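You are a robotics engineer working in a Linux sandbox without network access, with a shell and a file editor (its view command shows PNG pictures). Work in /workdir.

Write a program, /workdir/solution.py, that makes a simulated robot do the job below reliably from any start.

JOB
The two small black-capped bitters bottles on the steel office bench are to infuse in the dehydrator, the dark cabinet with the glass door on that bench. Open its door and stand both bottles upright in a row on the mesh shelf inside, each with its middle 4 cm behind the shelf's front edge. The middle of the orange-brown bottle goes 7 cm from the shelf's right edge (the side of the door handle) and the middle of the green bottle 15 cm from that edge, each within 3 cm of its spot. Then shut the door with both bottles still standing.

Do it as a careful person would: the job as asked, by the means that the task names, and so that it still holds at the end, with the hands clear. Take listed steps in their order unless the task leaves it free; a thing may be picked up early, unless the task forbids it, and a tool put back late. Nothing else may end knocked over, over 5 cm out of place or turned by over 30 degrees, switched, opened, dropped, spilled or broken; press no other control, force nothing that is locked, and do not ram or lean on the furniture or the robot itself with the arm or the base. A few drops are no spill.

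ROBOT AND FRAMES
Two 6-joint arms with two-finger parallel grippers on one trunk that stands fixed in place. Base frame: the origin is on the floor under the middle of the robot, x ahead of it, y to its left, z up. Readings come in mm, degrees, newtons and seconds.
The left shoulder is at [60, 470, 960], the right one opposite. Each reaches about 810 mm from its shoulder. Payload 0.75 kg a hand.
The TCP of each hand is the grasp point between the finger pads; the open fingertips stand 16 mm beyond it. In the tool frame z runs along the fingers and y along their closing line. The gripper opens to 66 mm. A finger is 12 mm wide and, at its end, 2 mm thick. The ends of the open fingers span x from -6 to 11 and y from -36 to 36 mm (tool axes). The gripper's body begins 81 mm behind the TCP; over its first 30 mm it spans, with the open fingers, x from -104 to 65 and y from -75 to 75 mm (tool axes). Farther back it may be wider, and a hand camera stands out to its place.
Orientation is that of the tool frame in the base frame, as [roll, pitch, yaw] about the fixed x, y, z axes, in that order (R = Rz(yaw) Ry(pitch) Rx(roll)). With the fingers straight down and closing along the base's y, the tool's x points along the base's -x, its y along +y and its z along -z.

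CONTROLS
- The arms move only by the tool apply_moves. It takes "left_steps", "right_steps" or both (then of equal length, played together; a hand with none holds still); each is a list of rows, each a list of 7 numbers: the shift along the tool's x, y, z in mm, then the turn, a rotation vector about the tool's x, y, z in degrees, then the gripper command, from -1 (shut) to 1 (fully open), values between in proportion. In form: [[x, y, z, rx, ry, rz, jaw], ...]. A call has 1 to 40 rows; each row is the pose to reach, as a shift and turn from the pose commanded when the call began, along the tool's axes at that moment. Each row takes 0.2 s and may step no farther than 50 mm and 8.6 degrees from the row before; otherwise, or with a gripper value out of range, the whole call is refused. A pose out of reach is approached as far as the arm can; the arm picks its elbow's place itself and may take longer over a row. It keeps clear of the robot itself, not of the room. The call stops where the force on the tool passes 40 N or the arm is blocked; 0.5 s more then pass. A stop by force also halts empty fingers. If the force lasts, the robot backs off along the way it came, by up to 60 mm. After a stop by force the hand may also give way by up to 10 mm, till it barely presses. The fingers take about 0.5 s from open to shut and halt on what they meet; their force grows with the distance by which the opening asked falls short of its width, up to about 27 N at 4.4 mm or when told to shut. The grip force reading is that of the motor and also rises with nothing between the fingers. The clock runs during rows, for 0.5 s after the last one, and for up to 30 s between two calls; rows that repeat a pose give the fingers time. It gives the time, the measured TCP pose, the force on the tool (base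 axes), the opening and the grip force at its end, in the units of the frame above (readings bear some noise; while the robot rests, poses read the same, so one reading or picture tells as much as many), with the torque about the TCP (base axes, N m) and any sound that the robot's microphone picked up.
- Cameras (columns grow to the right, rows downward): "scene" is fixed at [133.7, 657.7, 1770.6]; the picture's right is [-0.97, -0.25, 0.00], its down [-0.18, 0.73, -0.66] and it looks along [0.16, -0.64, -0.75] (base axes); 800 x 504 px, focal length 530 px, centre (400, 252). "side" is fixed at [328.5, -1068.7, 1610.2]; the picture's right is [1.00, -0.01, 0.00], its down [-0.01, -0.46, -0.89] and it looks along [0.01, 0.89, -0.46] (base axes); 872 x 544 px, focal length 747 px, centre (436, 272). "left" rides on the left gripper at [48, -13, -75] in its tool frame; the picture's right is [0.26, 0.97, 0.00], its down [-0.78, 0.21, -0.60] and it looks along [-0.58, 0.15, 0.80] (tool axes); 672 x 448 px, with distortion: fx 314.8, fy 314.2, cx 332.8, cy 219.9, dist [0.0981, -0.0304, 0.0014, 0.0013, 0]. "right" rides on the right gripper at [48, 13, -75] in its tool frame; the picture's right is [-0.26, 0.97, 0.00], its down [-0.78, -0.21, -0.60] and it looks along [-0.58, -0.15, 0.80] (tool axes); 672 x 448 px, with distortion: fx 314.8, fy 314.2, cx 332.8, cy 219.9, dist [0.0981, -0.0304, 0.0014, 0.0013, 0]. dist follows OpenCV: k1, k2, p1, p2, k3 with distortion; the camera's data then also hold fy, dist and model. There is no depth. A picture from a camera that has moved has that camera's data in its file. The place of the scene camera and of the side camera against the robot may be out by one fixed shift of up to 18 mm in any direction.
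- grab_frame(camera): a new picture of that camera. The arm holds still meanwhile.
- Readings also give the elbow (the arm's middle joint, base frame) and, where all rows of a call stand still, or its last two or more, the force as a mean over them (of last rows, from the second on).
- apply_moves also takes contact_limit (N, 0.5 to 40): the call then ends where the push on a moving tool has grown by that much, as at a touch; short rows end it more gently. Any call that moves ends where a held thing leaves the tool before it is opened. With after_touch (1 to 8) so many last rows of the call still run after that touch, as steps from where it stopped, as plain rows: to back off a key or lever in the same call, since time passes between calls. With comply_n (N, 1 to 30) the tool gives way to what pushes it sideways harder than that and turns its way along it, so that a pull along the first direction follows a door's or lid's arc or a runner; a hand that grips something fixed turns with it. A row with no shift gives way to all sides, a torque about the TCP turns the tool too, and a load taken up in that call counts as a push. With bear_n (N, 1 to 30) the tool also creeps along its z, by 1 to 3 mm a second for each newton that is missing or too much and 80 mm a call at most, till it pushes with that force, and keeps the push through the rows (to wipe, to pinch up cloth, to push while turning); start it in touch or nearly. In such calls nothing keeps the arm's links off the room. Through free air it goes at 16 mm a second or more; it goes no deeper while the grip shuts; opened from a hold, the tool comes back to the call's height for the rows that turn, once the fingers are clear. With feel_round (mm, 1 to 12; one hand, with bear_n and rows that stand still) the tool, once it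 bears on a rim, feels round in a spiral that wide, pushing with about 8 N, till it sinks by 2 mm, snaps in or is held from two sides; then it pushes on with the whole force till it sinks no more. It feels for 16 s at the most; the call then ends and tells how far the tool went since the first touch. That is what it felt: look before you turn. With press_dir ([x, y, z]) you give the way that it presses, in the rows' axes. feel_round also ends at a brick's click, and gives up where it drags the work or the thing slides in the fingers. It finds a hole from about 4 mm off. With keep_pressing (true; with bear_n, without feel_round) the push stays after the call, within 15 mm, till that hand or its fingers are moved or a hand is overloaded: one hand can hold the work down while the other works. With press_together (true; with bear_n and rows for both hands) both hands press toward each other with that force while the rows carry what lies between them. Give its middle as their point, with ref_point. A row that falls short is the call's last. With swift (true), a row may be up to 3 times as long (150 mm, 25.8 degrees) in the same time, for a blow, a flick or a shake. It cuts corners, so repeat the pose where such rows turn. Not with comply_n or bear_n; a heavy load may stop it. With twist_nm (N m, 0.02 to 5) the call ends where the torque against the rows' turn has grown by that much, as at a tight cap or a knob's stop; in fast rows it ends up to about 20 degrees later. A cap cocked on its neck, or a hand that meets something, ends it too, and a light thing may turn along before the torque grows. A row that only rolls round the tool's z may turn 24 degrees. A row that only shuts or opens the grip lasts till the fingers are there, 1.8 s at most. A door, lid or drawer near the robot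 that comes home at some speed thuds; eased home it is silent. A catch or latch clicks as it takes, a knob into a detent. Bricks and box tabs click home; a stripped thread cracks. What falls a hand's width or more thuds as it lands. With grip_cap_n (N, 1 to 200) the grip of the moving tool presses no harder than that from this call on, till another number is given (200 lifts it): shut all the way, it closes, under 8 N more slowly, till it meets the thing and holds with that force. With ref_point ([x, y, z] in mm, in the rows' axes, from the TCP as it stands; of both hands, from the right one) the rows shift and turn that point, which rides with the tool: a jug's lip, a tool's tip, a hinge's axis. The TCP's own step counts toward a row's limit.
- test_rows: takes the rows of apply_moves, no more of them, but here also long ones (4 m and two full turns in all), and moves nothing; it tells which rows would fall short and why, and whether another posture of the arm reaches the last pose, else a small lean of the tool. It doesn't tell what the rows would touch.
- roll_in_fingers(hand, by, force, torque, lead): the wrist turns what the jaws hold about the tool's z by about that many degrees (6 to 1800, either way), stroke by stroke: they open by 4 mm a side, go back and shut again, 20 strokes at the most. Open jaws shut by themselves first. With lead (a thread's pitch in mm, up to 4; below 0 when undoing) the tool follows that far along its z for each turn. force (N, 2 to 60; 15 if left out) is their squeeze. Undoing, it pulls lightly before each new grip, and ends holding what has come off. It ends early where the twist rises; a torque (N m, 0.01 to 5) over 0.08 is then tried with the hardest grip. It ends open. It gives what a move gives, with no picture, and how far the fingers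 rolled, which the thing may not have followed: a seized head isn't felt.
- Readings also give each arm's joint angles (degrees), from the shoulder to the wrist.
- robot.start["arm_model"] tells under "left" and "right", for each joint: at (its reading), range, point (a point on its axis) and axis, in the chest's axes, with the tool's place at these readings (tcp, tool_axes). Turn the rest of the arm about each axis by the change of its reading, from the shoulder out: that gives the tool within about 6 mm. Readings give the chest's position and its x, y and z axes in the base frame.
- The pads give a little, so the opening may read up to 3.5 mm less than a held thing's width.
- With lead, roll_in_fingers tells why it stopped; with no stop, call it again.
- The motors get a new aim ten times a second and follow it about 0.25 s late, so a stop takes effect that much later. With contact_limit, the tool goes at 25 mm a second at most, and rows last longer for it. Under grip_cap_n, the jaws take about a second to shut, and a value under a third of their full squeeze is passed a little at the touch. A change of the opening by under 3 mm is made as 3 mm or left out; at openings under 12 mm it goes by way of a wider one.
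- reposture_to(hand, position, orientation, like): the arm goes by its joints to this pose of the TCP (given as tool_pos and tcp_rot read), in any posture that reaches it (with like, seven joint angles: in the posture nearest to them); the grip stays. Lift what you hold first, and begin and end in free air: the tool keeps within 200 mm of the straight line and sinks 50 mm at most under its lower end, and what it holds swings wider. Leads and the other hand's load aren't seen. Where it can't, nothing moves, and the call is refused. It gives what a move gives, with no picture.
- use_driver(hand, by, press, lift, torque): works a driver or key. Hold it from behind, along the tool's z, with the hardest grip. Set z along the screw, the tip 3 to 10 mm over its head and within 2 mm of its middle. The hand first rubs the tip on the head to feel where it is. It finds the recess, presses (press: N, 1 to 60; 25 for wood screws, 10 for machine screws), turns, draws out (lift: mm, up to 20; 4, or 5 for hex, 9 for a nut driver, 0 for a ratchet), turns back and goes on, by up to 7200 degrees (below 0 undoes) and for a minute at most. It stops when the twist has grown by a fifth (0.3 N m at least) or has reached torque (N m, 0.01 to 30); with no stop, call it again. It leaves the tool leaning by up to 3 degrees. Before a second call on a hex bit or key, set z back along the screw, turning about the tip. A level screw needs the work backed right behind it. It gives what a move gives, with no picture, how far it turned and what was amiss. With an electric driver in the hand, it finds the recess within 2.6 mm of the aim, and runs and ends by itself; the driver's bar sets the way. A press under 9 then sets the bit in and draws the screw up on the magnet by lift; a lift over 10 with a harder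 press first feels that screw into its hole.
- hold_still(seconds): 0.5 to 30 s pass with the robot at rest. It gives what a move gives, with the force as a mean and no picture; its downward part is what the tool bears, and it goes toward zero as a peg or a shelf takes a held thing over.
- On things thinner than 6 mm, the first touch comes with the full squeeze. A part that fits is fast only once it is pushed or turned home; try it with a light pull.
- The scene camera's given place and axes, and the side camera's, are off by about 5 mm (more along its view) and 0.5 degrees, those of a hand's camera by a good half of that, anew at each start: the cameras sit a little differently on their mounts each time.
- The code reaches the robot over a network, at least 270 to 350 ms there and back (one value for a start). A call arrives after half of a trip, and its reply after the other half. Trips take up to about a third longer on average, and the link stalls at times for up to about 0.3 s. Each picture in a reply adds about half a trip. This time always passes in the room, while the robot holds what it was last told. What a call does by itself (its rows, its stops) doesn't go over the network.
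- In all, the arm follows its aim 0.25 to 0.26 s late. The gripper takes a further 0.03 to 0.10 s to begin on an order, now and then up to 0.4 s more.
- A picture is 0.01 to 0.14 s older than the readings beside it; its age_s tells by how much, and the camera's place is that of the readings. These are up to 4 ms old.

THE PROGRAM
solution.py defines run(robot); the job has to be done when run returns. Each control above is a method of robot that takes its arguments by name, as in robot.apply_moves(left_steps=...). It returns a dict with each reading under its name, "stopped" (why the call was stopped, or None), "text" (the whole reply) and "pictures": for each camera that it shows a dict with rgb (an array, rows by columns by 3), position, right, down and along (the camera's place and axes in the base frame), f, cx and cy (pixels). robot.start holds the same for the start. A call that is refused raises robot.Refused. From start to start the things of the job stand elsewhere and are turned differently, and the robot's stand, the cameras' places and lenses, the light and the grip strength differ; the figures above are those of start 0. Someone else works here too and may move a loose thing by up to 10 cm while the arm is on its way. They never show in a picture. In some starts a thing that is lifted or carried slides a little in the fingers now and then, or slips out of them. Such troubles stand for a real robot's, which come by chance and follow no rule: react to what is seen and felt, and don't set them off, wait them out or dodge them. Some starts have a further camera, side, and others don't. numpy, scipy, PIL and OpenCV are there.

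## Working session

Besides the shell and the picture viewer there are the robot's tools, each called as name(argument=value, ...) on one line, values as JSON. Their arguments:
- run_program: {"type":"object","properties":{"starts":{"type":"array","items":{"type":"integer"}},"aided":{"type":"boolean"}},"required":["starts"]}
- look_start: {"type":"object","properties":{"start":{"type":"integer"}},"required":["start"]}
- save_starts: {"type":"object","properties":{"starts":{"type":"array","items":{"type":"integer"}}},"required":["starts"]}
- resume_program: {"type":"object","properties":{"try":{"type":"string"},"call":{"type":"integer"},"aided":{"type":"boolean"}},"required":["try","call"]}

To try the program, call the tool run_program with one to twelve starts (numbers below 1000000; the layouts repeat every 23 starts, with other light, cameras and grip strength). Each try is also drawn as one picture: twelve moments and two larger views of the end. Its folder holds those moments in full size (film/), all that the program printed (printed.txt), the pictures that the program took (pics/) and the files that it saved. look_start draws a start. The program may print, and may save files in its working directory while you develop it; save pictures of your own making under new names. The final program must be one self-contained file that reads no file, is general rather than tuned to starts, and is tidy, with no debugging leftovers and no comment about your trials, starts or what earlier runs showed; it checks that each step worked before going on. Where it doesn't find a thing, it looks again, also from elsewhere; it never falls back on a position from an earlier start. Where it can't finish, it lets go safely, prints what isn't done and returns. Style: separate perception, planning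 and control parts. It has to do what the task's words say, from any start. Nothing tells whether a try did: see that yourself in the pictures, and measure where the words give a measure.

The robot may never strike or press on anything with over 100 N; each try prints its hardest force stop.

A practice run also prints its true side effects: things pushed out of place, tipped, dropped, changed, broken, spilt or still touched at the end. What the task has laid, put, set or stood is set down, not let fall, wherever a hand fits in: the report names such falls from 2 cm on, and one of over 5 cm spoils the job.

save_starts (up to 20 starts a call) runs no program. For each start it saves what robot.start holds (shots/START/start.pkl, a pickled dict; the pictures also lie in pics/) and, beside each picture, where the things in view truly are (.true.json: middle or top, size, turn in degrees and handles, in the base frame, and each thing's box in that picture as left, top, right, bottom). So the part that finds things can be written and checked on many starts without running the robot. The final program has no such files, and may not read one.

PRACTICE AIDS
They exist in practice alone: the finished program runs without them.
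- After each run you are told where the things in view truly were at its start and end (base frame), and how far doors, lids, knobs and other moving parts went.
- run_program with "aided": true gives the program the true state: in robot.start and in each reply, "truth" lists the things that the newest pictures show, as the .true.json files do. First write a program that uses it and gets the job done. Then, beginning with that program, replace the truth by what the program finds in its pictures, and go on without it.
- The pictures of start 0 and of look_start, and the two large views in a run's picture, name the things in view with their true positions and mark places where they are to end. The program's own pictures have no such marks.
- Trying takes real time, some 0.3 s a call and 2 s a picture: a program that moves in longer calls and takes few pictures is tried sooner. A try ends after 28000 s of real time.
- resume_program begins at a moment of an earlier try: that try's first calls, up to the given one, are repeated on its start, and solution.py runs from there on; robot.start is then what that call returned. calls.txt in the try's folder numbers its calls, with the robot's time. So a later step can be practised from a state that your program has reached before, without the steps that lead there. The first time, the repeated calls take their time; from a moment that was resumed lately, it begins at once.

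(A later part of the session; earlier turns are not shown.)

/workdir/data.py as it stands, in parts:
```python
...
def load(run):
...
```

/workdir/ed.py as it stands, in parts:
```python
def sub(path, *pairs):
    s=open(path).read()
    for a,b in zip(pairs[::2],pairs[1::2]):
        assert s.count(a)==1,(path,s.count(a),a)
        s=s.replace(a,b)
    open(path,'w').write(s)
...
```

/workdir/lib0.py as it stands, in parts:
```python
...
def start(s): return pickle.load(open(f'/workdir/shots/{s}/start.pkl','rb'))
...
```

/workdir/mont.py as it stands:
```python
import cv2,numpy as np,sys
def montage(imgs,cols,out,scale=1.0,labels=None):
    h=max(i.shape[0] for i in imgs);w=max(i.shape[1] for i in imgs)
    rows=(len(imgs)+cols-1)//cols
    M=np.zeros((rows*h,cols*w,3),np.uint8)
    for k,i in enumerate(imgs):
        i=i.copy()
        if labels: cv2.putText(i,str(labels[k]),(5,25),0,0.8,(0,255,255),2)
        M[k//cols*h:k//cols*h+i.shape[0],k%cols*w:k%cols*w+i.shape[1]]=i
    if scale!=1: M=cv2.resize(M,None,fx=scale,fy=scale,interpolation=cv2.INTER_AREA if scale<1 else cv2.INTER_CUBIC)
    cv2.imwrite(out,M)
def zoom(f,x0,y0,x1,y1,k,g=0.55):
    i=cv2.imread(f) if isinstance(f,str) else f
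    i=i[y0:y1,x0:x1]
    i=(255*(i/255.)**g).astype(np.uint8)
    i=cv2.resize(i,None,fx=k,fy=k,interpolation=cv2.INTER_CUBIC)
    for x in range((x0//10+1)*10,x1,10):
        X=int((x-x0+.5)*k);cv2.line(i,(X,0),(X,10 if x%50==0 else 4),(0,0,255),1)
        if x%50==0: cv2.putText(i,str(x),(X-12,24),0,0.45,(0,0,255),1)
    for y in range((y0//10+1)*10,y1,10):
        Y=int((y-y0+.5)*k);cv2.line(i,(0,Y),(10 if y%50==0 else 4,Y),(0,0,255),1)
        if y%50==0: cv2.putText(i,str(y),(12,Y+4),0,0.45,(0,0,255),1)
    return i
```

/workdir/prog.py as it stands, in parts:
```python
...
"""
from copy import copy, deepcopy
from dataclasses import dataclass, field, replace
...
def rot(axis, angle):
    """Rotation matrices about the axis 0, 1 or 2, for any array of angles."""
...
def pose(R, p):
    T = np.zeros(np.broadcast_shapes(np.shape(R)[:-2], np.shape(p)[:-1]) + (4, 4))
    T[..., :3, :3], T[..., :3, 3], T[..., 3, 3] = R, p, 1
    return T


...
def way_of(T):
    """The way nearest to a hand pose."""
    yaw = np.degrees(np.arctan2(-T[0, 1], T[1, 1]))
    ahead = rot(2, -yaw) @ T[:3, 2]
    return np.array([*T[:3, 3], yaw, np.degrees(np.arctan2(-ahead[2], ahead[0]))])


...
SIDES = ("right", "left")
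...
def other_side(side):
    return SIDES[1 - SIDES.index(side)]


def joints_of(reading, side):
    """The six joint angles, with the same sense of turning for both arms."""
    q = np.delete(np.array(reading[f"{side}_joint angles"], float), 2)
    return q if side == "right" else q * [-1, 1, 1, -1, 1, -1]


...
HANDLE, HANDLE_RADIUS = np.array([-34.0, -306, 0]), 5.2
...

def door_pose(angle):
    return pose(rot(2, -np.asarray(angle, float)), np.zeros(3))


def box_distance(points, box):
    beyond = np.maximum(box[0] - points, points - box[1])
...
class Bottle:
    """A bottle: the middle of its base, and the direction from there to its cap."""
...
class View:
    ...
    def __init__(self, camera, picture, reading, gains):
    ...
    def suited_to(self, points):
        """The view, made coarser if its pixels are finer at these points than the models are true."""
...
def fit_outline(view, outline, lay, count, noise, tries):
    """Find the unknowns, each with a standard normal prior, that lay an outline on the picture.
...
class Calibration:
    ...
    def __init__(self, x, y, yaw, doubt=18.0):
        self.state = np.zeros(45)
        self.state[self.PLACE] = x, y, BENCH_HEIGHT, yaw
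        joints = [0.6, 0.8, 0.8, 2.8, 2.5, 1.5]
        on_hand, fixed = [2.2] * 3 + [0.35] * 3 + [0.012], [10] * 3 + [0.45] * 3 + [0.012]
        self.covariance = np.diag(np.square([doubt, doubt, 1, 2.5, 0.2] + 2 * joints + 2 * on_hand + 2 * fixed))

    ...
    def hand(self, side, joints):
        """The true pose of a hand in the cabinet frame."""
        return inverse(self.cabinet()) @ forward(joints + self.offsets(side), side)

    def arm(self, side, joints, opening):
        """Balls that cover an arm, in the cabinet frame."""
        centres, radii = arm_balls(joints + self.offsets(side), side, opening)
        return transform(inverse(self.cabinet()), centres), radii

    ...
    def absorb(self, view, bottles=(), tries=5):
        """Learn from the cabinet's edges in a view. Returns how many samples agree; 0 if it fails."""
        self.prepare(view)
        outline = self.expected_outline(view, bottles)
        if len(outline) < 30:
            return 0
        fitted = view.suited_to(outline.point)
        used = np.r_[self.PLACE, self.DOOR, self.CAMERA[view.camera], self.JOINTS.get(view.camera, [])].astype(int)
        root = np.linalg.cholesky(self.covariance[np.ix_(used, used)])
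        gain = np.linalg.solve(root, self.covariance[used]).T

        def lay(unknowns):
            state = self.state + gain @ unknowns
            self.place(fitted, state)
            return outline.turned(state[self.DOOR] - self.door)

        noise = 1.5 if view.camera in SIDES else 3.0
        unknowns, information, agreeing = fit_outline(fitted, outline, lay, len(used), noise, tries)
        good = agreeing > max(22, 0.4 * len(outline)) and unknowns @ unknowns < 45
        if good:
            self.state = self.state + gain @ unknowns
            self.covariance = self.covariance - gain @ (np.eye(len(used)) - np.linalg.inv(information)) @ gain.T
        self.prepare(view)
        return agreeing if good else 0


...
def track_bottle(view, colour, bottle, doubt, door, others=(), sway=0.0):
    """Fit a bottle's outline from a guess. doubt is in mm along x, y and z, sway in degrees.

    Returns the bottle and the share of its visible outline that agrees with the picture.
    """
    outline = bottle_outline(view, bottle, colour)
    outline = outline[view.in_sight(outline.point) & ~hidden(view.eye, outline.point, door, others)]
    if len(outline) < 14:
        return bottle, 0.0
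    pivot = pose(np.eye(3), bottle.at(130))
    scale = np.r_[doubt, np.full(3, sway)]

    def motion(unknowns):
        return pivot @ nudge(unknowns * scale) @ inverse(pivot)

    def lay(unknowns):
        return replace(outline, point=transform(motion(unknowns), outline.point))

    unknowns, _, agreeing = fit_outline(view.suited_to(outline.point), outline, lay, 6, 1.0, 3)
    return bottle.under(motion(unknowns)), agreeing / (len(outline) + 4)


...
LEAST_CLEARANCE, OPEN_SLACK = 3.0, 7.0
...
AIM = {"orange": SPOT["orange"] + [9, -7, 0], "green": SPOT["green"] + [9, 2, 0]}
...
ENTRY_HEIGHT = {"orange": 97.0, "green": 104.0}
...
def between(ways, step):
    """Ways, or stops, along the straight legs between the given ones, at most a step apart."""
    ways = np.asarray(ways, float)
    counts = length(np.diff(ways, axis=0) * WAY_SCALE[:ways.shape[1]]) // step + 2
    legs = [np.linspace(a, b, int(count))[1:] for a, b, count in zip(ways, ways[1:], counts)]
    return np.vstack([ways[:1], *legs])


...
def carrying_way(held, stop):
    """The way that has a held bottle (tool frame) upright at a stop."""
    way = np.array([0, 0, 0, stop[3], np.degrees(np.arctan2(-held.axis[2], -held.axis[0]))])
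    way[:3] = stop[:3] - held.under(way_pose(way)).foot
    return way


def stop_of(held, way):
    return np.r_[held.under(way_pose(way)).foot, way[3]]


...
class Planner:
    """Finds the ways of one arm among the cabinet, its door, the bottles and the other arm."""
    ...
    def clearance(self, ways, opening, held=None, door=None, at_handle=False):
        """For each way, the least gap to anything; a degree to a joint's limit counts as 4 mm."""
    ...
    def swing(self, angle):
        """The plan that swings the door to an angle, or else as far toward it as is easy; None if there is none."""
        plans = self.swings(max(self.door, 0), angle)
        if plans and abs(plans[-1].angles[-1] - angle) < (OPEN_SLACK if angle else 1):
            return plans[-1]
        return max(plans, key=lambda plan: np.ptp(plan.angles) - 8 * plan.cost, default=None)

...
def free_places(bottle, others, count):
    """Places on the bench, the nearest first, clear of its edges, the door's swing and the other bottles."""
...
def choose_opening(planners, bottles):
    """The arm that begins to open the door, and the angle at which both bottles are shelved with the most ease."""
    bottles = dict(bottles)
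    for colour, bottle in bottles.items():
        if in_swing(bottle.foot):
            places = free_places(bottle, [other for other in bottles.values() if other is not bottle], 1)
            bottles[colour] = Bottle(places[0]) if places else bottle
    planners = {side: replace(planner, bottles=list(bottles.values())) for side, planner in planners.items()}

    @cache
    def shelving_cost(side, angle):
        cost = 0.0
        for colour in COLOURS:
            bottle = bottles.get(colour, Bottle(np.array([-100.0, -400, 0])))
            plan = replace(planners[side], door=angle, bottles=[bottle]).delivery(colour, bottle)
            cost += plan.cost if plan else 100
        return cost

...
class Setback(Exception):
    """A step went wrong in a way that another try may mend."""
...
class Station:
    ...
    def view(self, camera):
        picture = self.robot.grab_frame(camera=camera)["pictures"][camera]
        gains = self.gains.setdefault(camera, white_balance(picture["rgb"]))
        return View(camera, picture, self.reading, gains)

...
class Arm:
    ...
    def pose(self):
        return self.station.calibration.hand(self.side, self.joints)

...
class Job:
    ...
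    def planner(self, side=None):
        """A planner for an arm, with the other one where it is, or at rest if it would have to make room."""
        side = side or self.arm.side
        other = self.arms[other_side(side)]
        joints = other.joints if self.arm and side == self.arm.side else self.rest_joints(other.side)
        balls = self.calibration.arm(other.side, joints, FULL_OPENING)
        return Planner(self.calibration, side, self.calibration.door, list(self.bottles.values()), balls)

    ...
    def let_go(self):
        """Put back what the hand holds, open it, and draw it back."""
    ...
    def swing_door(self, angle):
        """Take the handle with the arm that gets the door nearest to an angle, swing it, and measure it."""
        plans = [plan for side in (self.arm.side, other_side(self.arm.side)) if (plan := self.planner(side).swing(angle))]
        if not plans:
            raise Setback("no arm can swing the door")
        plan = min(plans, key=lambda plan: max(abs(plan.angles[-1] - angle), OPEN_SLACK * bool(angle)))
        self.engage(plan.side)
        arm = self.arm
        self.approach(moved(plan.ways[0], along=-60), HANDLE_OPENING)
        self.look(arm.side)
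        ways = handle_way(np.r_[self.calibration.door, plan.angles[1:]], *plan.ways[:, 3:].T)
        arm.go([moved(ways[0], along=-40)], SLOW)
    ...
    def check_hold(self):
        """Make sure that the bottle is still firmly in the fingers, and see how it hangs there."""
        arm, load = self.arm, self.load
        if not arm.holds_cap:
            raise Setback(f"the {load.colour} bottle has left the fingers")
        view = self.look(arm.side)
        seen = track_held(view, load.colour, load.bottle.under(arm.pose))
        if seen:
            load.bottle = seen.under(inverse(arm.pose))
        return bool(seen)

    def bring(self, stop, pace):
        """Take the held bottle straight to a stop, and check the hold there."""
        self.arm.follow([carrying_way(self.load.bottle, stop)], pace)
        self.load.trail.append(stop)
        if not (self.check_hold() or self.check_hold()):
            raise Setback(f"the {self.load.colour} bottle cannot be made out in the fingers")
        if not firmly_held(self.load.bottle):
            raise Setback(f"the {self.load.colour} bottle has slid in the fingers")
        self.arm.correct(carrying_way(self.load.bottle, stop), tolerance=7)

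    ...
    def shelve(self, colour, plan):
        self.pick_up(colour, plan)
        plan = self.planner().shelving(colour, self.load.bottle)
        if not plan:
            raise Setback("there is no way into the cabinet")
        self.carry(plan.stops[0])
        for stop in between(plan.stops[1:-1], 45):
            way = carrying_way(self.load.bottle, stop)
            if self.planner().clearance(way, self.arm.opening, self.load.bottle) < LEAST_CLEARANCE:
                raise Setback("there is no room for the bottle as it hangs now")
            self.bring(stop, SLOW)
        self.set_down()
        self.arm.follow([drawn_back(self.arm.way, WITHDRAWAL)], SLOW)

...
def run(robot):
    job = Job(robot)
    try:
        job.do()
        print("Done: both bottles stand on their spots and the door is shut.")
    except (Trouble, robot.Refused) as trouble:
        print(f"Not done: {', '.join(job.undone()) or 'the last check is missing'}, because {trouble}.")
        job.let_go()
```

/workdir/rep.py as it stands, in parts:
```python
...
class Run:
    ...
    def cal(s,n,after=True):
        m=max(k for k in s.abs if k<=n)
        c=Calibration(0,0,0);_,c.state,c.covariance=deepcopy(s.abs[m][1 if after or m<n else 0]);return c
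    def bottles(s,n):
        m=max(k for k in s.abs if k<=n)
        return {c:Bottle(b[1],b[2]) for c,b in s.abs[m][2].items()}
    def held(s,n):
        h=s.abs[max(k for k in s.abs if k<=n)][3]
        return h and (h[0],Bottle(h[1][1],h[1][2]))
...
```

```bash
cd /workdir; cat src/9_debug.py; cat rep.py; cat build.sh; cat ed.py; sed -n 300,396p src/1_perception.py
```

```text
# ---------------- development logging ----------------
import pickle as _pk, time as _tm, traceback as _tb
np.set_printoptions(precision=1, suppress=True, linewidth=200)
_LOG, _J = [], {}
_trace = open('trace.txt', 'w')
def _p(*a): print(*a, file=_trace, flush=True)
class _Proxy:
    def __init__(s, r): s._r = r; s.start = r.start; s.Refused = r.Refused; s.n = 0; s.pic = 0
    def __getattr__(s, name):
        f = getattr(s._r, name)
        def call(**kw):
            r = f(**kw); s.n += 1
            e = {k: v for k, v in r.items() if k != 'pictures'}
            if r.get('pictures'):
                e['pictures'] = {c: {**p, 'rgb': cv2.imencode('.png', p['rgb'])[1]} for c, p in r['pictures'].items()}
            _LOG.append((s.n, name, kw, e))
            if r.get('truth') and _J['job'].calibration: _truth(s.n, r['truth'])
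            return r
        return call
def _cabframe(t):
    p = np.array(t['pivot'], float); v = np.array(t['centre']) - p
    return pose(rot(2, 5 * round((np.degrees(np.arctan2(v[1], v[0]) - np.arctan2(-169, 4)) + t['now']) / 5)), p)
def _truth(n, truth):
    for t in truth:
        if 'bottle' in t['name'] and 'bitters' in t['name']:
            c = np.array(t['centre'], float); k = t['name'][:6]
            if length(c - _J.get(k, 0 * c)) > 1.5: _p(f'  #{n} TRUE', k, transform(inverse(_J['C']), c[None])[0] - 72.2 * Z, 'tilt', t.get('tilt')); _J[k] = c
def _wrap(cls, name, after=None, before=None):
    f = getattr(cls, name)
    def g(self, *a, **k):
        if before: before(self, *a, **k)
        t = _tm.process_time(); r = f(self, *a, **k)
        if after: after(self, r, _tm.process_time() - t, *a, **k)
        return r
    setattr(cls, name, g)
def _sent(arm, r, t, targets):
    R = arm.station.reading; s = arm.side
    _p(f"  #{_J['r'].n} t={R['clock']:.0f} {s[0]} n={len(targets)} way", arm.way, 'lag', (targets[-1] - arm.joints).round(2).tolist(), 'trim', arm.trim, 'F', R[s + '_force'], 'w', arm.opening, r or '', R.get('heard') or '')
def _absorbed(c, r, t, view, bottles=(), tries=5):
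    if 'job' not in _J or _J['job'].calibration is None: return
    d = ''
    if view.camera in SIDES: d = (c.hand(view.camera, view.joints[view.camera])[:3, 3] - _J['h0']), c.offsets(view.camera)
    _p(f"  #{_J['r'].n} see {view.camera} {r:.0f}/{len(c.expected_outline(view, bottles))} door {c.door:.1f}", *d)
    _LOG.append((_J['r'].n, 'absorb', view.camera, deepcopy((_J['c0'], c, _J['job'].bottles, _J['job'].load and (_J['job'].load.colour, _J['job'].load.bottle)))))
def _pre(c, view, *a, **k):
    _J['c0'] = deepcopy(c)
    if view.camera in SIDES: _J['h0'] = c.hand(view.camera, view.joints[view.camera])[:3, 3]
_wrap(Arm, '_send', _sent)
_wrap(Arm, 'set_opening', lambda a, r, t, o: _p(f"  #{_J['r'].n} jaw {o:.0f} -> {a.opening} way", a.way, a.station.reading['stopped'] or '', a.station.reading.get('heard') or ''))
_wrap(Arm, 'attempt', lambda a, r, t, w, *x, **k: _p('      miss', a.way - w[-1]))
_wrap(Calibration, 'absorb', _absorbed, _pre)
_wrap(Job, 'spot', lambda j, r, t, v, c, *a: _p('    spot', v.camera, c, *a, r and (j.bottles[c].foot, j.bottles[c].axis)))
_wrap(Job, 'find_dehydrator', lambda j, r, t: _p('choose', j.arm.side, j.open_angle, '%.0fs' % t))
for _n in [n for n in ('open_door', 'shut_door', 'swing_door', 'pick_up', 'carry', 'set_down', 'move_aside', 'shelve', 'let_go', 'park', 'measure_door', 'locate', 'stand_up', 'bring', 'put_back', 'release', 'move') if hasattr(Job, n)]:
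    _wrap(Job, _n, None, lambda j, *a, _n=_n, **k: _p(_n.upper(), *[x for x in a if not isinstance(x, Plan)]))
_track, _ts, _th = track_bottle, track_standing, track_held
def track_bottle(*a, **k):
    r = _track(*a, **k); _J.setdefault('shares', []).append(round(r[1], 2)); return r
def track_standing(view, colour, bottle, *a):
    _J['shares'] = []; r = _ts(view, colour, bottle, *a)
    _p('    standing', colour, r and (r.foot, 'by', r.foot - bottle.foot), np.array(_J['shares']).tolist()); return r
def track_held(view, colour, bottle):
    _J['shares'] = []; r = _th(view, colour, bottle); h = r and r.under(inverse(_J['job'].arm.pose))
    _p('    held', colour, r and (r.foot, (r.axis * 57.3)[:2], 'by', r.at(130) - bottle.at(130), 'tool', h.at(130)), np.array(_J['shares'])[2::3].tolist()); return r
_stg = shows_through_glass
def shows_through_glass(view, colour, b):
    _p('    GLASS', colour, round(likeness(view, colour, b.foot[None], b.axis[None])[0], 2)); return _stg(view, colour, b)
_init = Job.__init__
def _jinit(self, robot): _init(self, robot); _J['job'] = self
Job.__init__ = _jinit
_sinit = Setback.__init__
Setback.__init__ = lambda s, *a: (_p('!! SETBACK', *a), _sinit(s, *a))[1]
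_run = run
def run(robot):
    _J['r'] = _Proxy(robot)
    for t in robot.start.get('truth', ()):
        if t['name'] == 'dehydrator door': _p('DOOR', t); _J['C'] = _cabframe(t)
    try: _run(_J['r'])
    except Exception: _tb.print_exc(); _p(_tb.format_exc()); print(_tb.format_exc())
    finally:
        j = _J['job']; print('END', {c: b.foot for c, b in j.bottles.items()}, 'calls', _J['r'].n, 'clock', j.station.reading['clock'])
        def plain(x):
            if isinstance(x, Calibration): return ('cal', x.state, x.covariance)
            if isinstance(x, Bottle): return ('bottle', x.foot, x.axis)
            if isinstance(x, dict): return {k: plain(v) for k, v in x.items()}
            if isinstance(x, (tuple, list)): return type(x)(plain(v) for v in x)
            return x
        _pk.dump((plain(_LOG), j.station.gains), open('log.pkl', 'wb'))
"""Replay helpers for logged runs."""
from dev import *
class Run:
    def __init__(s,d):
        s.log,s.gains=pickle.load(open(f'/workdir/runs/{d}/log.pkl','rb'));s.d=d
        s.pics={};s.abs={};s.reading={};last=None
        for e in s.log:
            if e[1]=='absorb': s.abs[e[0]]=e[3]
            elif e[1]=='grab_frame': s.pics[e[0]]=(e[2]['camera'],e[3]['pictures'][e[2]['camera']]);s.reading[e[0]]=last
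            else: last=e[3];s.reading[e[0]]=last
    def rgb(s,n): return cv2.imdecode(s.pics[n][1]['rgb'],1)
    def cal(s,n,after=True):
        m=max(k for k in s.abs if k<=n)
        c=Calibration(0,0,0);_,c.state,c.covariance=deepcopy(s.abs[m][1 if after or m<n else 0]);return c
    def bottles(s,n):
        m=max(k for k in s.abs if k<=n)
        return {c:Bottle(b[1],b[2]) for c,b in s.abs[m][2].items()}
    def held(s,n):
        h=s.abs[max(k for k in s.abs if k<=n)][3]
        return h and (h[0],Bottle(h[1][1],h[1][2]))
    def view(s,n):
        cam,p=s.pics[n];v=View(cam,{**p,'rgb':s.rgb(n)},s.reading[n],s.gains[cam]);s.cal(n).prepare(v);return v
def sheet(run,ns,out,cols=3,k=.63,g=.6):
    ims=[]
    for n in ns:
        im=(255*(run.rgb(n)[...,::-1]/255.)**g).astype(np.uint8)
        if run.pics[n][0] in SIDES: im=im[::-1,::-1]
        im=cv2.resize(np.ascontiguousarray(im),(int(672*k),int(448*k)),interpolation=cv2.INTER_AREA)
        cv2.putText(im,str(n),(5,18),0,.6,(0,255,255),2);ims.append(im)
    tile(ims,out,cols)
def tile(ims,out,cols=3):
    ims=ims+[ims[0]*0]*(-len(ims)%cols)
    cv2.imwrite(out,np.vstack([np.hstack(ims[i:i+cols]) for i in range(0,len(ims),cols)]))
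cd /workdir
if [ "$1" = final ]; then cat src/[0-8]_*.py > solution.py; else cat src/[0-9]_*.py > solution.py; fi
python -m py_compile solution.py && wc -l solution.py
def sub(path, *pairs):
    s=open(path).read()
    for a,b in zip(pairs[::2],pairs[1::2]):
        assert s.count(a)==1,(path,s.count(a),a)
        s=s.replace(a,b)
    open(path,'w').write(s)
M,P,L,C,D=('/workdir/src/'+n for n in ('0_model.py','1_perception.py','2_planning.py','3_control.py','9_debug.py'))
    best = np.argmax(peak * np.sqrt(np.abs(step)) * np.exp(-0.7 * (offsets / reach) ** 2), 1)
    return uv + normal * offsets[best, None], normal, peak.any(1) & view.inside(uv)


def agreement(view, outline):
    """The share of an outline's samples that lie on edges of the picture."""
    if not len(outline):
        return 0.0
    target, normal, found = match_edges(view, outline, 2.5)
    miss = ((view.project(outline.point) - target) * normal).sum(1)
    return (found * np.exp(-(miss / 1.3) ** 2)).sum() / (len(outline) + 8)


def edge_scores(view, outline, shifted, blur):
    """How well the outline lies on the picture's edges, for each of many guesses of its pixels."""
    _, normal, sign = outline.in_picture(view)
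    smooth = np.array([cv2.GaussianBlur(layer, (0, 0), blur) for layer in view.layers])
    down, right = np.gradient(smooth * blur, axis=(1, 2))
    at = (outline.layer, *view.index(shifted))
    step = right[at] * normal[:, 0] + down[at] * normal[:, 1]
    step = np.where(sign == 0, 0.7 * np.abs(step), step * sign)
    return (np.tanh(step / 0.6) * view.inside(shifted)).sum(-1)


def slopes(function, at, step=0.01):
    """The function's value, and its derivatives along a further, last axis."""
    value = function(at)
    return value, np.stack([(function(at + step * e) - value) / step for e in np.eye(len(at))], -1)


def starting_points(view, outline, uv, jacobian, spread, count):
    """A few distinct guesses of the unknowns that put the outline near edges, by random search."""
    _, sizes, directions = np.linalg.svd(jacobian.reshape(2 * len(uv), -1), full_matrices=False)
    sizes, directions = sizes[:6] / np.sqrt(len(uv)) + 1e-6, directions[:6]
    motion = np.moveaxis(jacobian @ directions.T, -1, 0).reshape(len(sizes), -1)
    random = np.random.default_rng(0)
    draws = 1.1 * random.normal(size=(int(min(500 * spread, 6000)), len(sizes)))
    for blur, jitter in ((np.clip(spread / 5, 1.2, 2.5), 1.5), (1.2, 0)):
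        scores = edge_scores(view, outline, uv + (draws @ motion).reshape(len(draws), -1, 2), blur)
        scores -= 0.002 * len(uv) * (draws ** 2).sum(1)
        best = []
        for _ in range(20 if jitter else count):
            best.append(draws[scores.argmax()])
            scores[length((draws - best[-1]) * sizes) < 2] = -np.inf
        draws = np.repeat(best, 150, axis=0)
        draws += np.minimum(jitter / sizes, 1) * random.normal(size=draws.shape)
    return np.array(best) @ directions


def fit_outline(view, outline, lay, count, noise, tries):
    """Find the unknowns, each with a standard normal prior, that lay an outline on the picture.

    lay(unknowns) places the view and returns the outline as it would then lie.
    Returns the unknowns, their information matrix and the number of samples that agree.
    """
    def pixels(unknowns):
        points = lay(unknowns).point
        return view.project(points)

    uv, jacobian = slopes(pixels, np.zeros(count))
    jacobian = jacobian * (np.abs(jacobian).max((1, 2)) < 2000)[:, None, None]
    spread = np.median(length(jacobian.reshape(len(uv), -1)))
    starts = np.zeros((1, count))
    if spread > 1.5:
        starts = starting_points(view, lay(starts[0]), uv, jacobian, spread, tries)

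    results = []
    for unknowns in starts:
        for reach in (5, 3.5, 2.5, 2, 2) if spread > 4 else (4, 2.5, 2):
            target, normal, found = match_edges(view, lay(unknowns), reach)
            miss, slope = slopes(lambda u: ((pixels(u) - target) * normal).sum(1), unknowns)
            found &= np.abs(slope).max(1) < 2000
            miss, slope, step = miss[found], slope[found], np.zeros(count)
            for _ in range(4):
                weight = 1 / (1 + ((miss + slope @ step) / (reach / 3.5)) ** 2) / noise ** 2
                information = np.eye(count) + slope.T @ (slope * weight[:, None])
                step = -np.linalg.solve(information, unknowns + slope.T @ (weight * miss))
            unknowns = unknowns + step
        agreeing = np.exp(-(miss + slope @ step) ** 2).sum()
        results.append((agreeing - 0.5 * unknowns @ unknowns, unknowns, information, agreeing))
    _, unknowns, information, agreeing = max(results, key=lambda result: result[0])
    lay(unknowns)
    return unknowns, information, agreeing


# ======================================================================================
# Perception: the cabinet, and the errors of joints and cameras
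# ======================================================================================

class Calibration:
    """A Kalman filter for the cabinet's place, the door's angle, and the errors of joints and cameras."""

    PLACE, DOOR = np.arange(4), 4
    JOINTS = {"right": np.arange(5, 11), "left": np.arange(11, 17)}
    CAMERA = {name: np.arange(17 + 7 * k, 24 + 7 * k) for k, name in enumerate(SIDES + ("scene", "side"))}
    JOINT_DRIFT = np.array([0.05, 0.08, 0.08, 0.2, 0.2, 0.15])
```

```bash
cd /workdir; cat dev.py; cat > t30.py <<'E'
from rep import *
import glob
for d in sorted(glob.glob('runs/01[12]_start*')):
    r=Run(d[5:]); out=[]
    cur=None
    for n in sorted(r.abs):
        h=r.held(n)
        if not h or n not in r.pics: continue
        side=r.pics[n][0]
        if side not in SIDES: continue
        c=r.cal(n); q=joints_of(r.reading[n],side); T=c.hand(side,q); way=way_of(T)
        stop=stop_of(h[1],way)
        if stop[2]<80: continue
        o=other_side(side)
        pl=Planner(c,side,c.door,list(r.bottles(n).values()),c.arm(o,joints_of(r.reading[n],o),66))
        planned=carrying_way(h[1],np.r_[stop[0],AIM[h[0]][1],ENTRY_HEIGHT[h[0]],stop[3]])
        out.append((h[0][0],round(float(pl.clearance(planned,28,h[1])),1),round(float(pl.clearance(way,28,h[1])),1)))
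    print(d[5:], *[f"{c}: plan {min(x[1] for x in out if x[0]==c)} act {min(x[2] for x in out if x[0]==c)}" for c in 'og'])
E
python t30.py
```

```text
import glob,pickle,time,sys,types
import numpy as np
np.set_printoptions(precision=1,suppress=True,linewidth=200)
_src=''.join(open(f).read() for f in sorted(glob.glob('/workdir/src/[0-8]_*.py')))
open('/workdir/prog.py','w').write(_src)
from prog import *
import prog,lib0
from mont import montage
def drawo(view,rgb,outl,k=1,g=.6):
    im=(255*(rgb[...,::-1]/255.)**g).astype(np.uint8).copy()
    if k!=1: im=cv2.resize(im,None,fx=k,fy=k,interpolation=cv2.INTER_CUBIC)
    for o in outl:
        if not len(o): continue
        t,n,f=match_edges(view,o,2);uv=view.project(o.point);ok=f&(np.abs(((uv-t)*n).sum(1))<1)
        for u,a in zip(uv,ok): cv2.circle(im,tuple((((u+.5)*k-.5)*4).astype(int)),4,(0,255,0) if a else (0,0,255),-1,cv2.LINE_AA,2)
    return im
def sviews(st,cams): return [View(c,st['pictures'][c],st,white_balance(st['pictures'][c]['rgb'])) for c in cams]
def truecab(s):
    C=lib0.cabframe(lib0.truth(s)['dehydrator door']);return np.array([C[0,3],C[1,3],np.degrees(np.arctan2(C[1,0],C[0,0]))]),C
011_start130 o: plan 16.9 act 17.6 g: plan 11.0 act 10.8
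011_start131 o: plan 17.1 act 15.7 g: plan 11.0 act 9.9
011_start132 o: plan 17.1 act 16.4 g: plan 10.9 act 9.8
011_start133 o: plan 16.9 act 16.3 g: plan 11.0 act 10.5
011_start134 o: plan 16.7 act 16.7 g: plan 11.0 act 9.6
011_start135 o: plan 16.7 act 16.7 g: plan 10.9 act 10.5
011_start136 o: plan 16.8 act 17.2 g: plan 11.0 act 10.5
011_start137 o: plan 16.7 act 16.7 g: plan 11.0 act 10.0
011_start138 o: plan 16.6 act 15.8 g: plan 11.0 act 9.6
011_start139 o: plan 16.8 act 16.3 g: plan 11.0 act 10.2
011_start144 o: plan 17.1 act 16.5 g: plan 11.0 act 8.9
011_start151 o: plan 7.5 act 7.7 g: plan 10.2 act 10.1
012_start2001 o: plan 16.8 act 15.9 g: plan 11.0 act 10.3
012_start2002 o: plan 13.2 act 13.2 g: plan 11.0 act 9.7
012_start2003 o: plan 16.5 act 15.9 g: plan 10.9 act 10.1
012_start2004 o: plan 16.8 act 15.9 g: plan 11.0 act 10.2
012_start2005 o: plan 16.2 act 15.4 g: plan 10.9 act 9.6
012_start2006 o: plan 17.2 act 16.1 g: plan 5.2 act 5.7
012_start2007 o: plan 17.1 act 16.9 g: plan 11.0 act 9.7
012_start2008 o: plan 16.5 act 16.8 g: plan 11.0 act 10.4
012_start2009 o: plan 17.0 act 16.7 g: plan 11.0 act 8.5
012_start2010 o: plan 17.1 act 16.1 g: plan 11.0 act 11.3
012_start2011 o: plan 16.5 act 16.4 g: plan 11.0 act 10.8
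012_start2014 o: plan 9.0 act 8.6 g: plan 11.0 act 9.8
```

```bash
cd /workdir; sh build.sh final; awk 'length>120{print FILENAME": "FNR": "length}' solution.py; python - <<'E'
import ast,re,collections
src=open('/workdir/solution.py').read();t=ast.parse(src)
loads=collections.Counter()
for n in ast.walk(t):
    if isinstance(n,ast.Name) and isinstance(n.ctx,ast.Load): loads[n.id]+=1
    if isinstance(n,ast.Attribute) and isinstance(n.ctx,ast.Load): loads[n.attr]+=1
for n in ast.walk(t):
    names=[]
    if isinstance(n,(ast.FunctionDef,ast.ClassDef)): names=[n.name]
    if isinstance(n,ast.Name) and isinstance(n.ctx,ast.Store): names=[n.id]
    if isinstance(n,ast.Attribute) and isinstance(n.ctx,ast.Store): names=[n.attr]
    if isinstance(n,ast.alias): names=[n.asname or n.name]
    for k in names:
        if not loads[k] and not k.startswith('__') and k!='_': print('unused',k,getattr(n,'lineno',0))
for f in ast.walk(t):
    if isinstance(f,ast.FunctionDef):
        used={n.id for n in ast.walk(f) if isinstance(n,ast.Name) and isinstance(n.ctx,ast.Load)}
        for a in f.args.args:
            if a.arg not in used and a.arg!='self': print('unused arg',f.name,a.arg)
        for n in ast.walk(f):
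            if isinstance(n,ast.Name) and isinstance(n.ctx,ast.Store) and n.id not in used and n.id!='_': print('unused local',f.name,n.id)
E
for d in runs/01[012]_start*; do python - "$d" <<'E'
import sys,re
L=open(sys.argv[1]+'/trace.txt').read().split('choose')
seen={c for c in('orange','green') if re.search(r'spot (scene|side) %s False \('%c,L[0])}
print(sys.argv[1][5:],int(sys.argv[1].split('start')[1])%23,'unseen:',{'orange','green'}-seen or '',L[1].split('\n')[0], 'side' if 'side' in L[0]+L[1] else '')
E
done
```

```text
1995 solution.py
solution.py: 1803: 122
unused door_pose 249
unused arg fit_outline outline
010_start114 22 unseen:   right 70 19s side
010_start115 0 unseen:   right 70 19s side
010_start116 1 unseen:   right 70 19s side
010_start117 2 unseen:   right 70 19s side
010_start118 3 unseen:   right 65 19s side
010_start119 4 unseen:   right 70 19s side
010_start120 5 unseen:   right 65 18s side
010_start121 6 unseen:   right 65 21s side
010_start122 7 unseen:   right 70 20s side
010_start123 8 unseen:   right 70 19s side
010_start124 9 unseen:   right 65 19s side
010_start128 13 unseen:   left 100 21s side
011_start130 15 unseen:   right 70 19s side
011_start131 16 unseen:   right 70 18s side
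011_start132 17 unseen:   right 65 20s side
011_start133 18 unseen:   right 70 19s side
011_start134 19 unseen:   right 70 21s side
011_start135 20 unseen:   right 65 18s side
011_start136 21 unseen:   right 70 17s side
011_start137 22 unseen:   right 70 18s side
011_start138 0 unseen:   right 70 18s side
011_start139 1 unseen:   right 70 19s side
011_start144 6 unseen:   right 65 20s side
011_start151 13 unseen:   left 100 17s side
012_start2001 0 unseen:   right 70 22s side
012_start2002 1 unseen:   right 70 22s side
012_start2003 2 unseen:   right 70 22s side
012_start2004 3 unseen:   right 70 22s 
012_start2005 4 unseen:   right 70 22s side
012_start2006 5 unseen:   right 65 21s side
012_start2007 6 unseen:   right 65 25s side
012_start2008 7 unseen:   right 70 22s side
012_start2009 8 unseen:   right 70 22s side
012_start2010 9 unseen:   right 70 21s 
012_start2011 10 unseen:   right 70 21s side
012_start2014 13 unseen:   left 100 22s 
```

```bash
cd /workdir; for d in runs/01[012]_start*; do echo -n "$(basename $d):$(ls $d/pics 2>/dev/null | grep -c side) "; done; echo; ls shots | wc -l; for d in shots/*; do ls $d/pics 2>/dev/null| grep -c 'side.png'; done | sort | uniq -c
python - <<'E'
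from ed import *
sub(M,'''def door_pose(angle):
    return pose(rot(2, -np.asarray(angle, float)), np.zeros(3))


''','')
sub(P,'def fit_outline(view, outline, lay, count, noise, tries):','def fit_outline(view, lay, count, noise, tries):',
 'fit_outline(fitted, outline, lay, len(used), noise, tries)','fit_outline(fitted, lay, len(used), noise, tries)',
 'fit_outline(view.suited_to(outline.point), outline, lay, 6, 1.0, 3)','fit_outline(view.suited_to(outline.point), lay, 6, 1.0, 3)')
sub(L,'''    """The arm that begins to open the door, and the angle at which both bottles are shelved with the most ease."""
    bottles = dict(bottles)
''','''    """The arm that begins to open the door, and the angle at which both bottles are shelved with the most ease.

    A bottle in the door's way is reckoned with where it will be put aside, an unseen one next to the handle.
    """
    bottles, stand_in = dict(bottles), Bottle(free_places(Bottle(HANDLE), [], 1)[0])
''','bottle = bottles.get(colour, Bottle(np.array([-100.0, -400, 0])))','bottle = bottles.get(colour, stand_in)')
sub(C,'''        plans = [plan for side in (self.arm.side, other_side(self.arm.side)) if (plan := self.planner(side).swing(angle))]
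''','''        sides = self.arm.side, other_side(self.arm.side)
        plans = [plan for side in sides if (plan := self.planner(side).swing(angle))]
''','''        if not (self.check_hold() or self.check_hold()):
''','''        if not any(self.check_hold() for _ in range(2)):
''','''        """Make sure that the bottle is still firmly in the fingers, and see how it hangs there."""
''','''        """Make sure that the cap is still in the fingers, and see how the bottle hangs. Tells if it was seen."""
''','''        for stop in between(plan.stops[1:-1], 45):
            way = carrying_way(self.load.bottle, stop)
            if self.planner().clearance(way, self.arm.opening, self.load.bottle) < LEAST_CLEARANCE:
                raise Setback("there is no room for the bottle as it hangs now")
''','''        stops = between(plan.stops[1:-1], 45)
        for k, stop in enumerate(stops):
            ahead = [carrying_way(self.load.bottle, coming) for coming in stops[k:]]
            if self.planner().clearance(ahead, self.arm.opening, self.load.bottle).min() < LEAST_CLEARANCE:
                raise Setback("there is no room for the bottle as it hangs now")
''','''        job.let_go()
''' if False else '''because {trouble}.")
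        job.let_go()''','''because {trouble}.")
        with suppress(robot.Refused):
            job.let_go()''')
sub(M,'from copy import copy, deepcopy','from contextlib import suppress\nfrom copy import copy, deepcopy')
E
grep -n "door_pose" *.py | grep -v "^solution\|^prog" ; python -c "
from dev import *
print(free_places(Bottle(HANDLE), [], 1))"; cat pm.sh; cat mc.py | head -60
```

```text
010_start114:14 010_start115:12 010_start116:10 010_start117:12 010_start118:10 010_start119:12 010_start120:10 010_start121:8 010_start122:12 010_start123:10 010_start124:10 010_start128:10 011_start130:10 011_start131:8 011_start132:8 011_start133:10 011_start134:12 011_start135:10 011_start136:12 011_start137:10 011_start138:6 011_start139:10 011_start144:8 011_start151:8 012_start2001:8 012_start2002:8 012_start2003:14 012_start2004:4 012_start2005:10 012_start2006:8 012_start2007:10 012_start2008:6 012_start2009:10 012_start2010:4 012_start2011:10 012_start2014:4 
40
     40 1
[array([ -63., -387.,    0.])]
# pm.sh first last: moved-bottle trials on two cores
export OMP_NUM_THREADS=1 OPENBLAS_NUM_THREADS=1; cd /workdir; python -c "import dev"; m=$((($1+$2)/2))
timeout 560 python mc.py $1 $m > v/m1.txt 2>&1 &
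sleep 3; timeout 555 python mc.py $m $2 > v/m2.txt 2>&1; wait
cat v/m1.txt v/m2.txt | grep -c " ok"; cat v/m1.txt v/m2.txt | grep -v " ok [01]" | uniq | cut -c1-200 | head -40
"""Planner check: one bottle is moved by up to 10 cm when the hand first comes near it (or near the handle)."""
from fake import *
import fake,io,contextlib
def trial(seed):
    rnd=np.random.default_rng(seed);s=int(rnd.integers(23));st,t,B=layout(s);c=COLOURS[rnd.integers(2)];when=rnd.integers(3);info={}
    orig=Fake.apply_moves
    def am(F,**kw):
        r=orig(F,**kw);side='right' if 'right_steps' in kw else 'left'
        p=(inverse(F.cal.cabinet())@F.cmd[side])[:3,3]
        near=[F.n>=3,length(p-F.B[c].at(130))<110 and not F.held,F.door>50 and not F.held][when]
        if near and not info:
            for _ in range(500):
                d=rot(2,rnd.uniform(0,360))@X*rnd.uniform(40,100);f=F.B[c].foot+d
                o=[b for k,b in F.B.items() if k!=c][0];balls=Bottle(f).balls()
                gap=min(min((box_distance(balls[:,:3],b)-balls[:,3]).min() for b in CABINET_BOXES),min((box_distance(balls[:,:3]@rot(2,-F.door),b)-balls[:,3]).min() for b in (DOOR_BOX,*HANDLE_BOXES)))
                cs,rs=F.cal.arm(side,joints_of(r,side),66)
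                if f[0]>BENCH_FRONT+30 and f[1]>BENCH_RIGHT+30 and length(f-o.foot)>73 and gap>4 and (Bottle(f).distance(cs)-rs).min()>5: break
            else: return r
            F.B[c]=Bottle(f);info['f']=f
        return r
    Fake.apply_moves=am;out=io.StringIO()
    try:
        with contextlib.redirect_stdout(out): play(st,t,B)
    except Exception as e: out.write('CRASH '+repr(e))
    Fake.apply_moves=orig;o=out.getvalue()
    ok='Done' in o
    print(seed,'L',s,c,when,info.get('f',0*X)[:2].round(),'ok %d'%o.count('Setback') if ok else 'FAIL other %s\n'%[b.foot[:2].round() for b in layout(s)[2].values()]+o[-420:],flush=True)
if __name__=='__main__':
    for k in range(int(sys.argv[1]),int(sys.argv[2])): trial(k)
```

```bash
cd /workdir; for d in runs/0*_start*; do n=$(ls $d/pics 2>/dev/null | grep -c 'side.*png'); [ $n -le 1 ] && echo "$d $n"; done; ls runs/012_start2004/pics | head -20; ls shots | tr '\n' ' '; cat sm.py
```

```text
runs/006_start0 1
runs/006_start3 1
000_left.json
000_left.png
000_right.json
000_right.png
000_scene.json
000_scene.png
000_side.json
000_side.png
001_scene.json
001_scene.png
002_side.json
002_side.png
003_scene.json
003_scene.png
007_right.json
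007_right.png
010_right.json
010_right.png
011_scene.json
011_scene.png
0 1 10 11 12 13 14 15 16 17 18 19 2 20 21 22 23 24 25 26 27 28 29 3 30 31 32 33 34 35 36 37 38 39 4 5 6 7 8 9 """Short account of runs: steps, setbacks, stops, sounds, weak fits."""
import sys,re,glob,os,numpy as np
for pat in sys.argv[1:]:
  for d in sorted(glob.glob(f'/workdir/runs/{pat}*')):
    out=[];fmax=0;weak=0
    for l in open(d+'/trace.txt'):
        l=l.rstrip()
        if re.match(r'(SWING_DOOR|PICK_UP|MOVE_ASIDE|STAND_UP|PUT_BACK)',l): out.append(l.replace('SWING_DOOR ','sw').replace('PICK_UP ','pk:').replace('MOVE_ASIDE ','aside:').replace('orange','o').replace('green','g'))
        if l.startswith('!!'): out.append('['+l[11:]+']')
        m=re.search(r' F \[(.*?)\] w \S+ (.*)',l)
        if m:
            fmax=max(fmax,np.linalg.norm(eval(m[1])))
            if m[2].strip() not in('','click'): out.append('<'+m[2].strip()[:70]+'>')
        if re.match(r'\s+held \w+ None',l): out.append('held?')
        if re.match(r'\s+standing \w+ None',l): out.append('standing?')
        if re.match(r'\s+#\d+ see (right|left) 0/',l): weak+=1
        if 'GLASS' in l: out.append(l.split()[1][0]+l.split()[2])
        if 'Traceback' in l: out.append('CRASH')
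    print(os.path.basename(d),' '.join(out),'| F %.0f'%fmax,'nofit',weak)
```

```bash
cd /workdir; python - <<'E'
from ed import *
sub(D,"    def __init__(s, r): s._r = r; s.start = r.start; s.Refused = r.Refused; s.n = 0; s.pic = 0",
"""    def __init__(s, r):
        s._r = r; s.start = r.start; s.Refused = r.Refused; s.n = 0; s.pic = 0
        if _NOSIDE: s.start = {**r.start, 'pictures': {c: p for c, p in r.start['pictures'].items() if c != 'side'}}""",
"_LOG, _J = [], {}","_LOG, _J = [], {}\n_NOSIDE = True")
E
sh build.sh
```

```text
2091 solution.py
```

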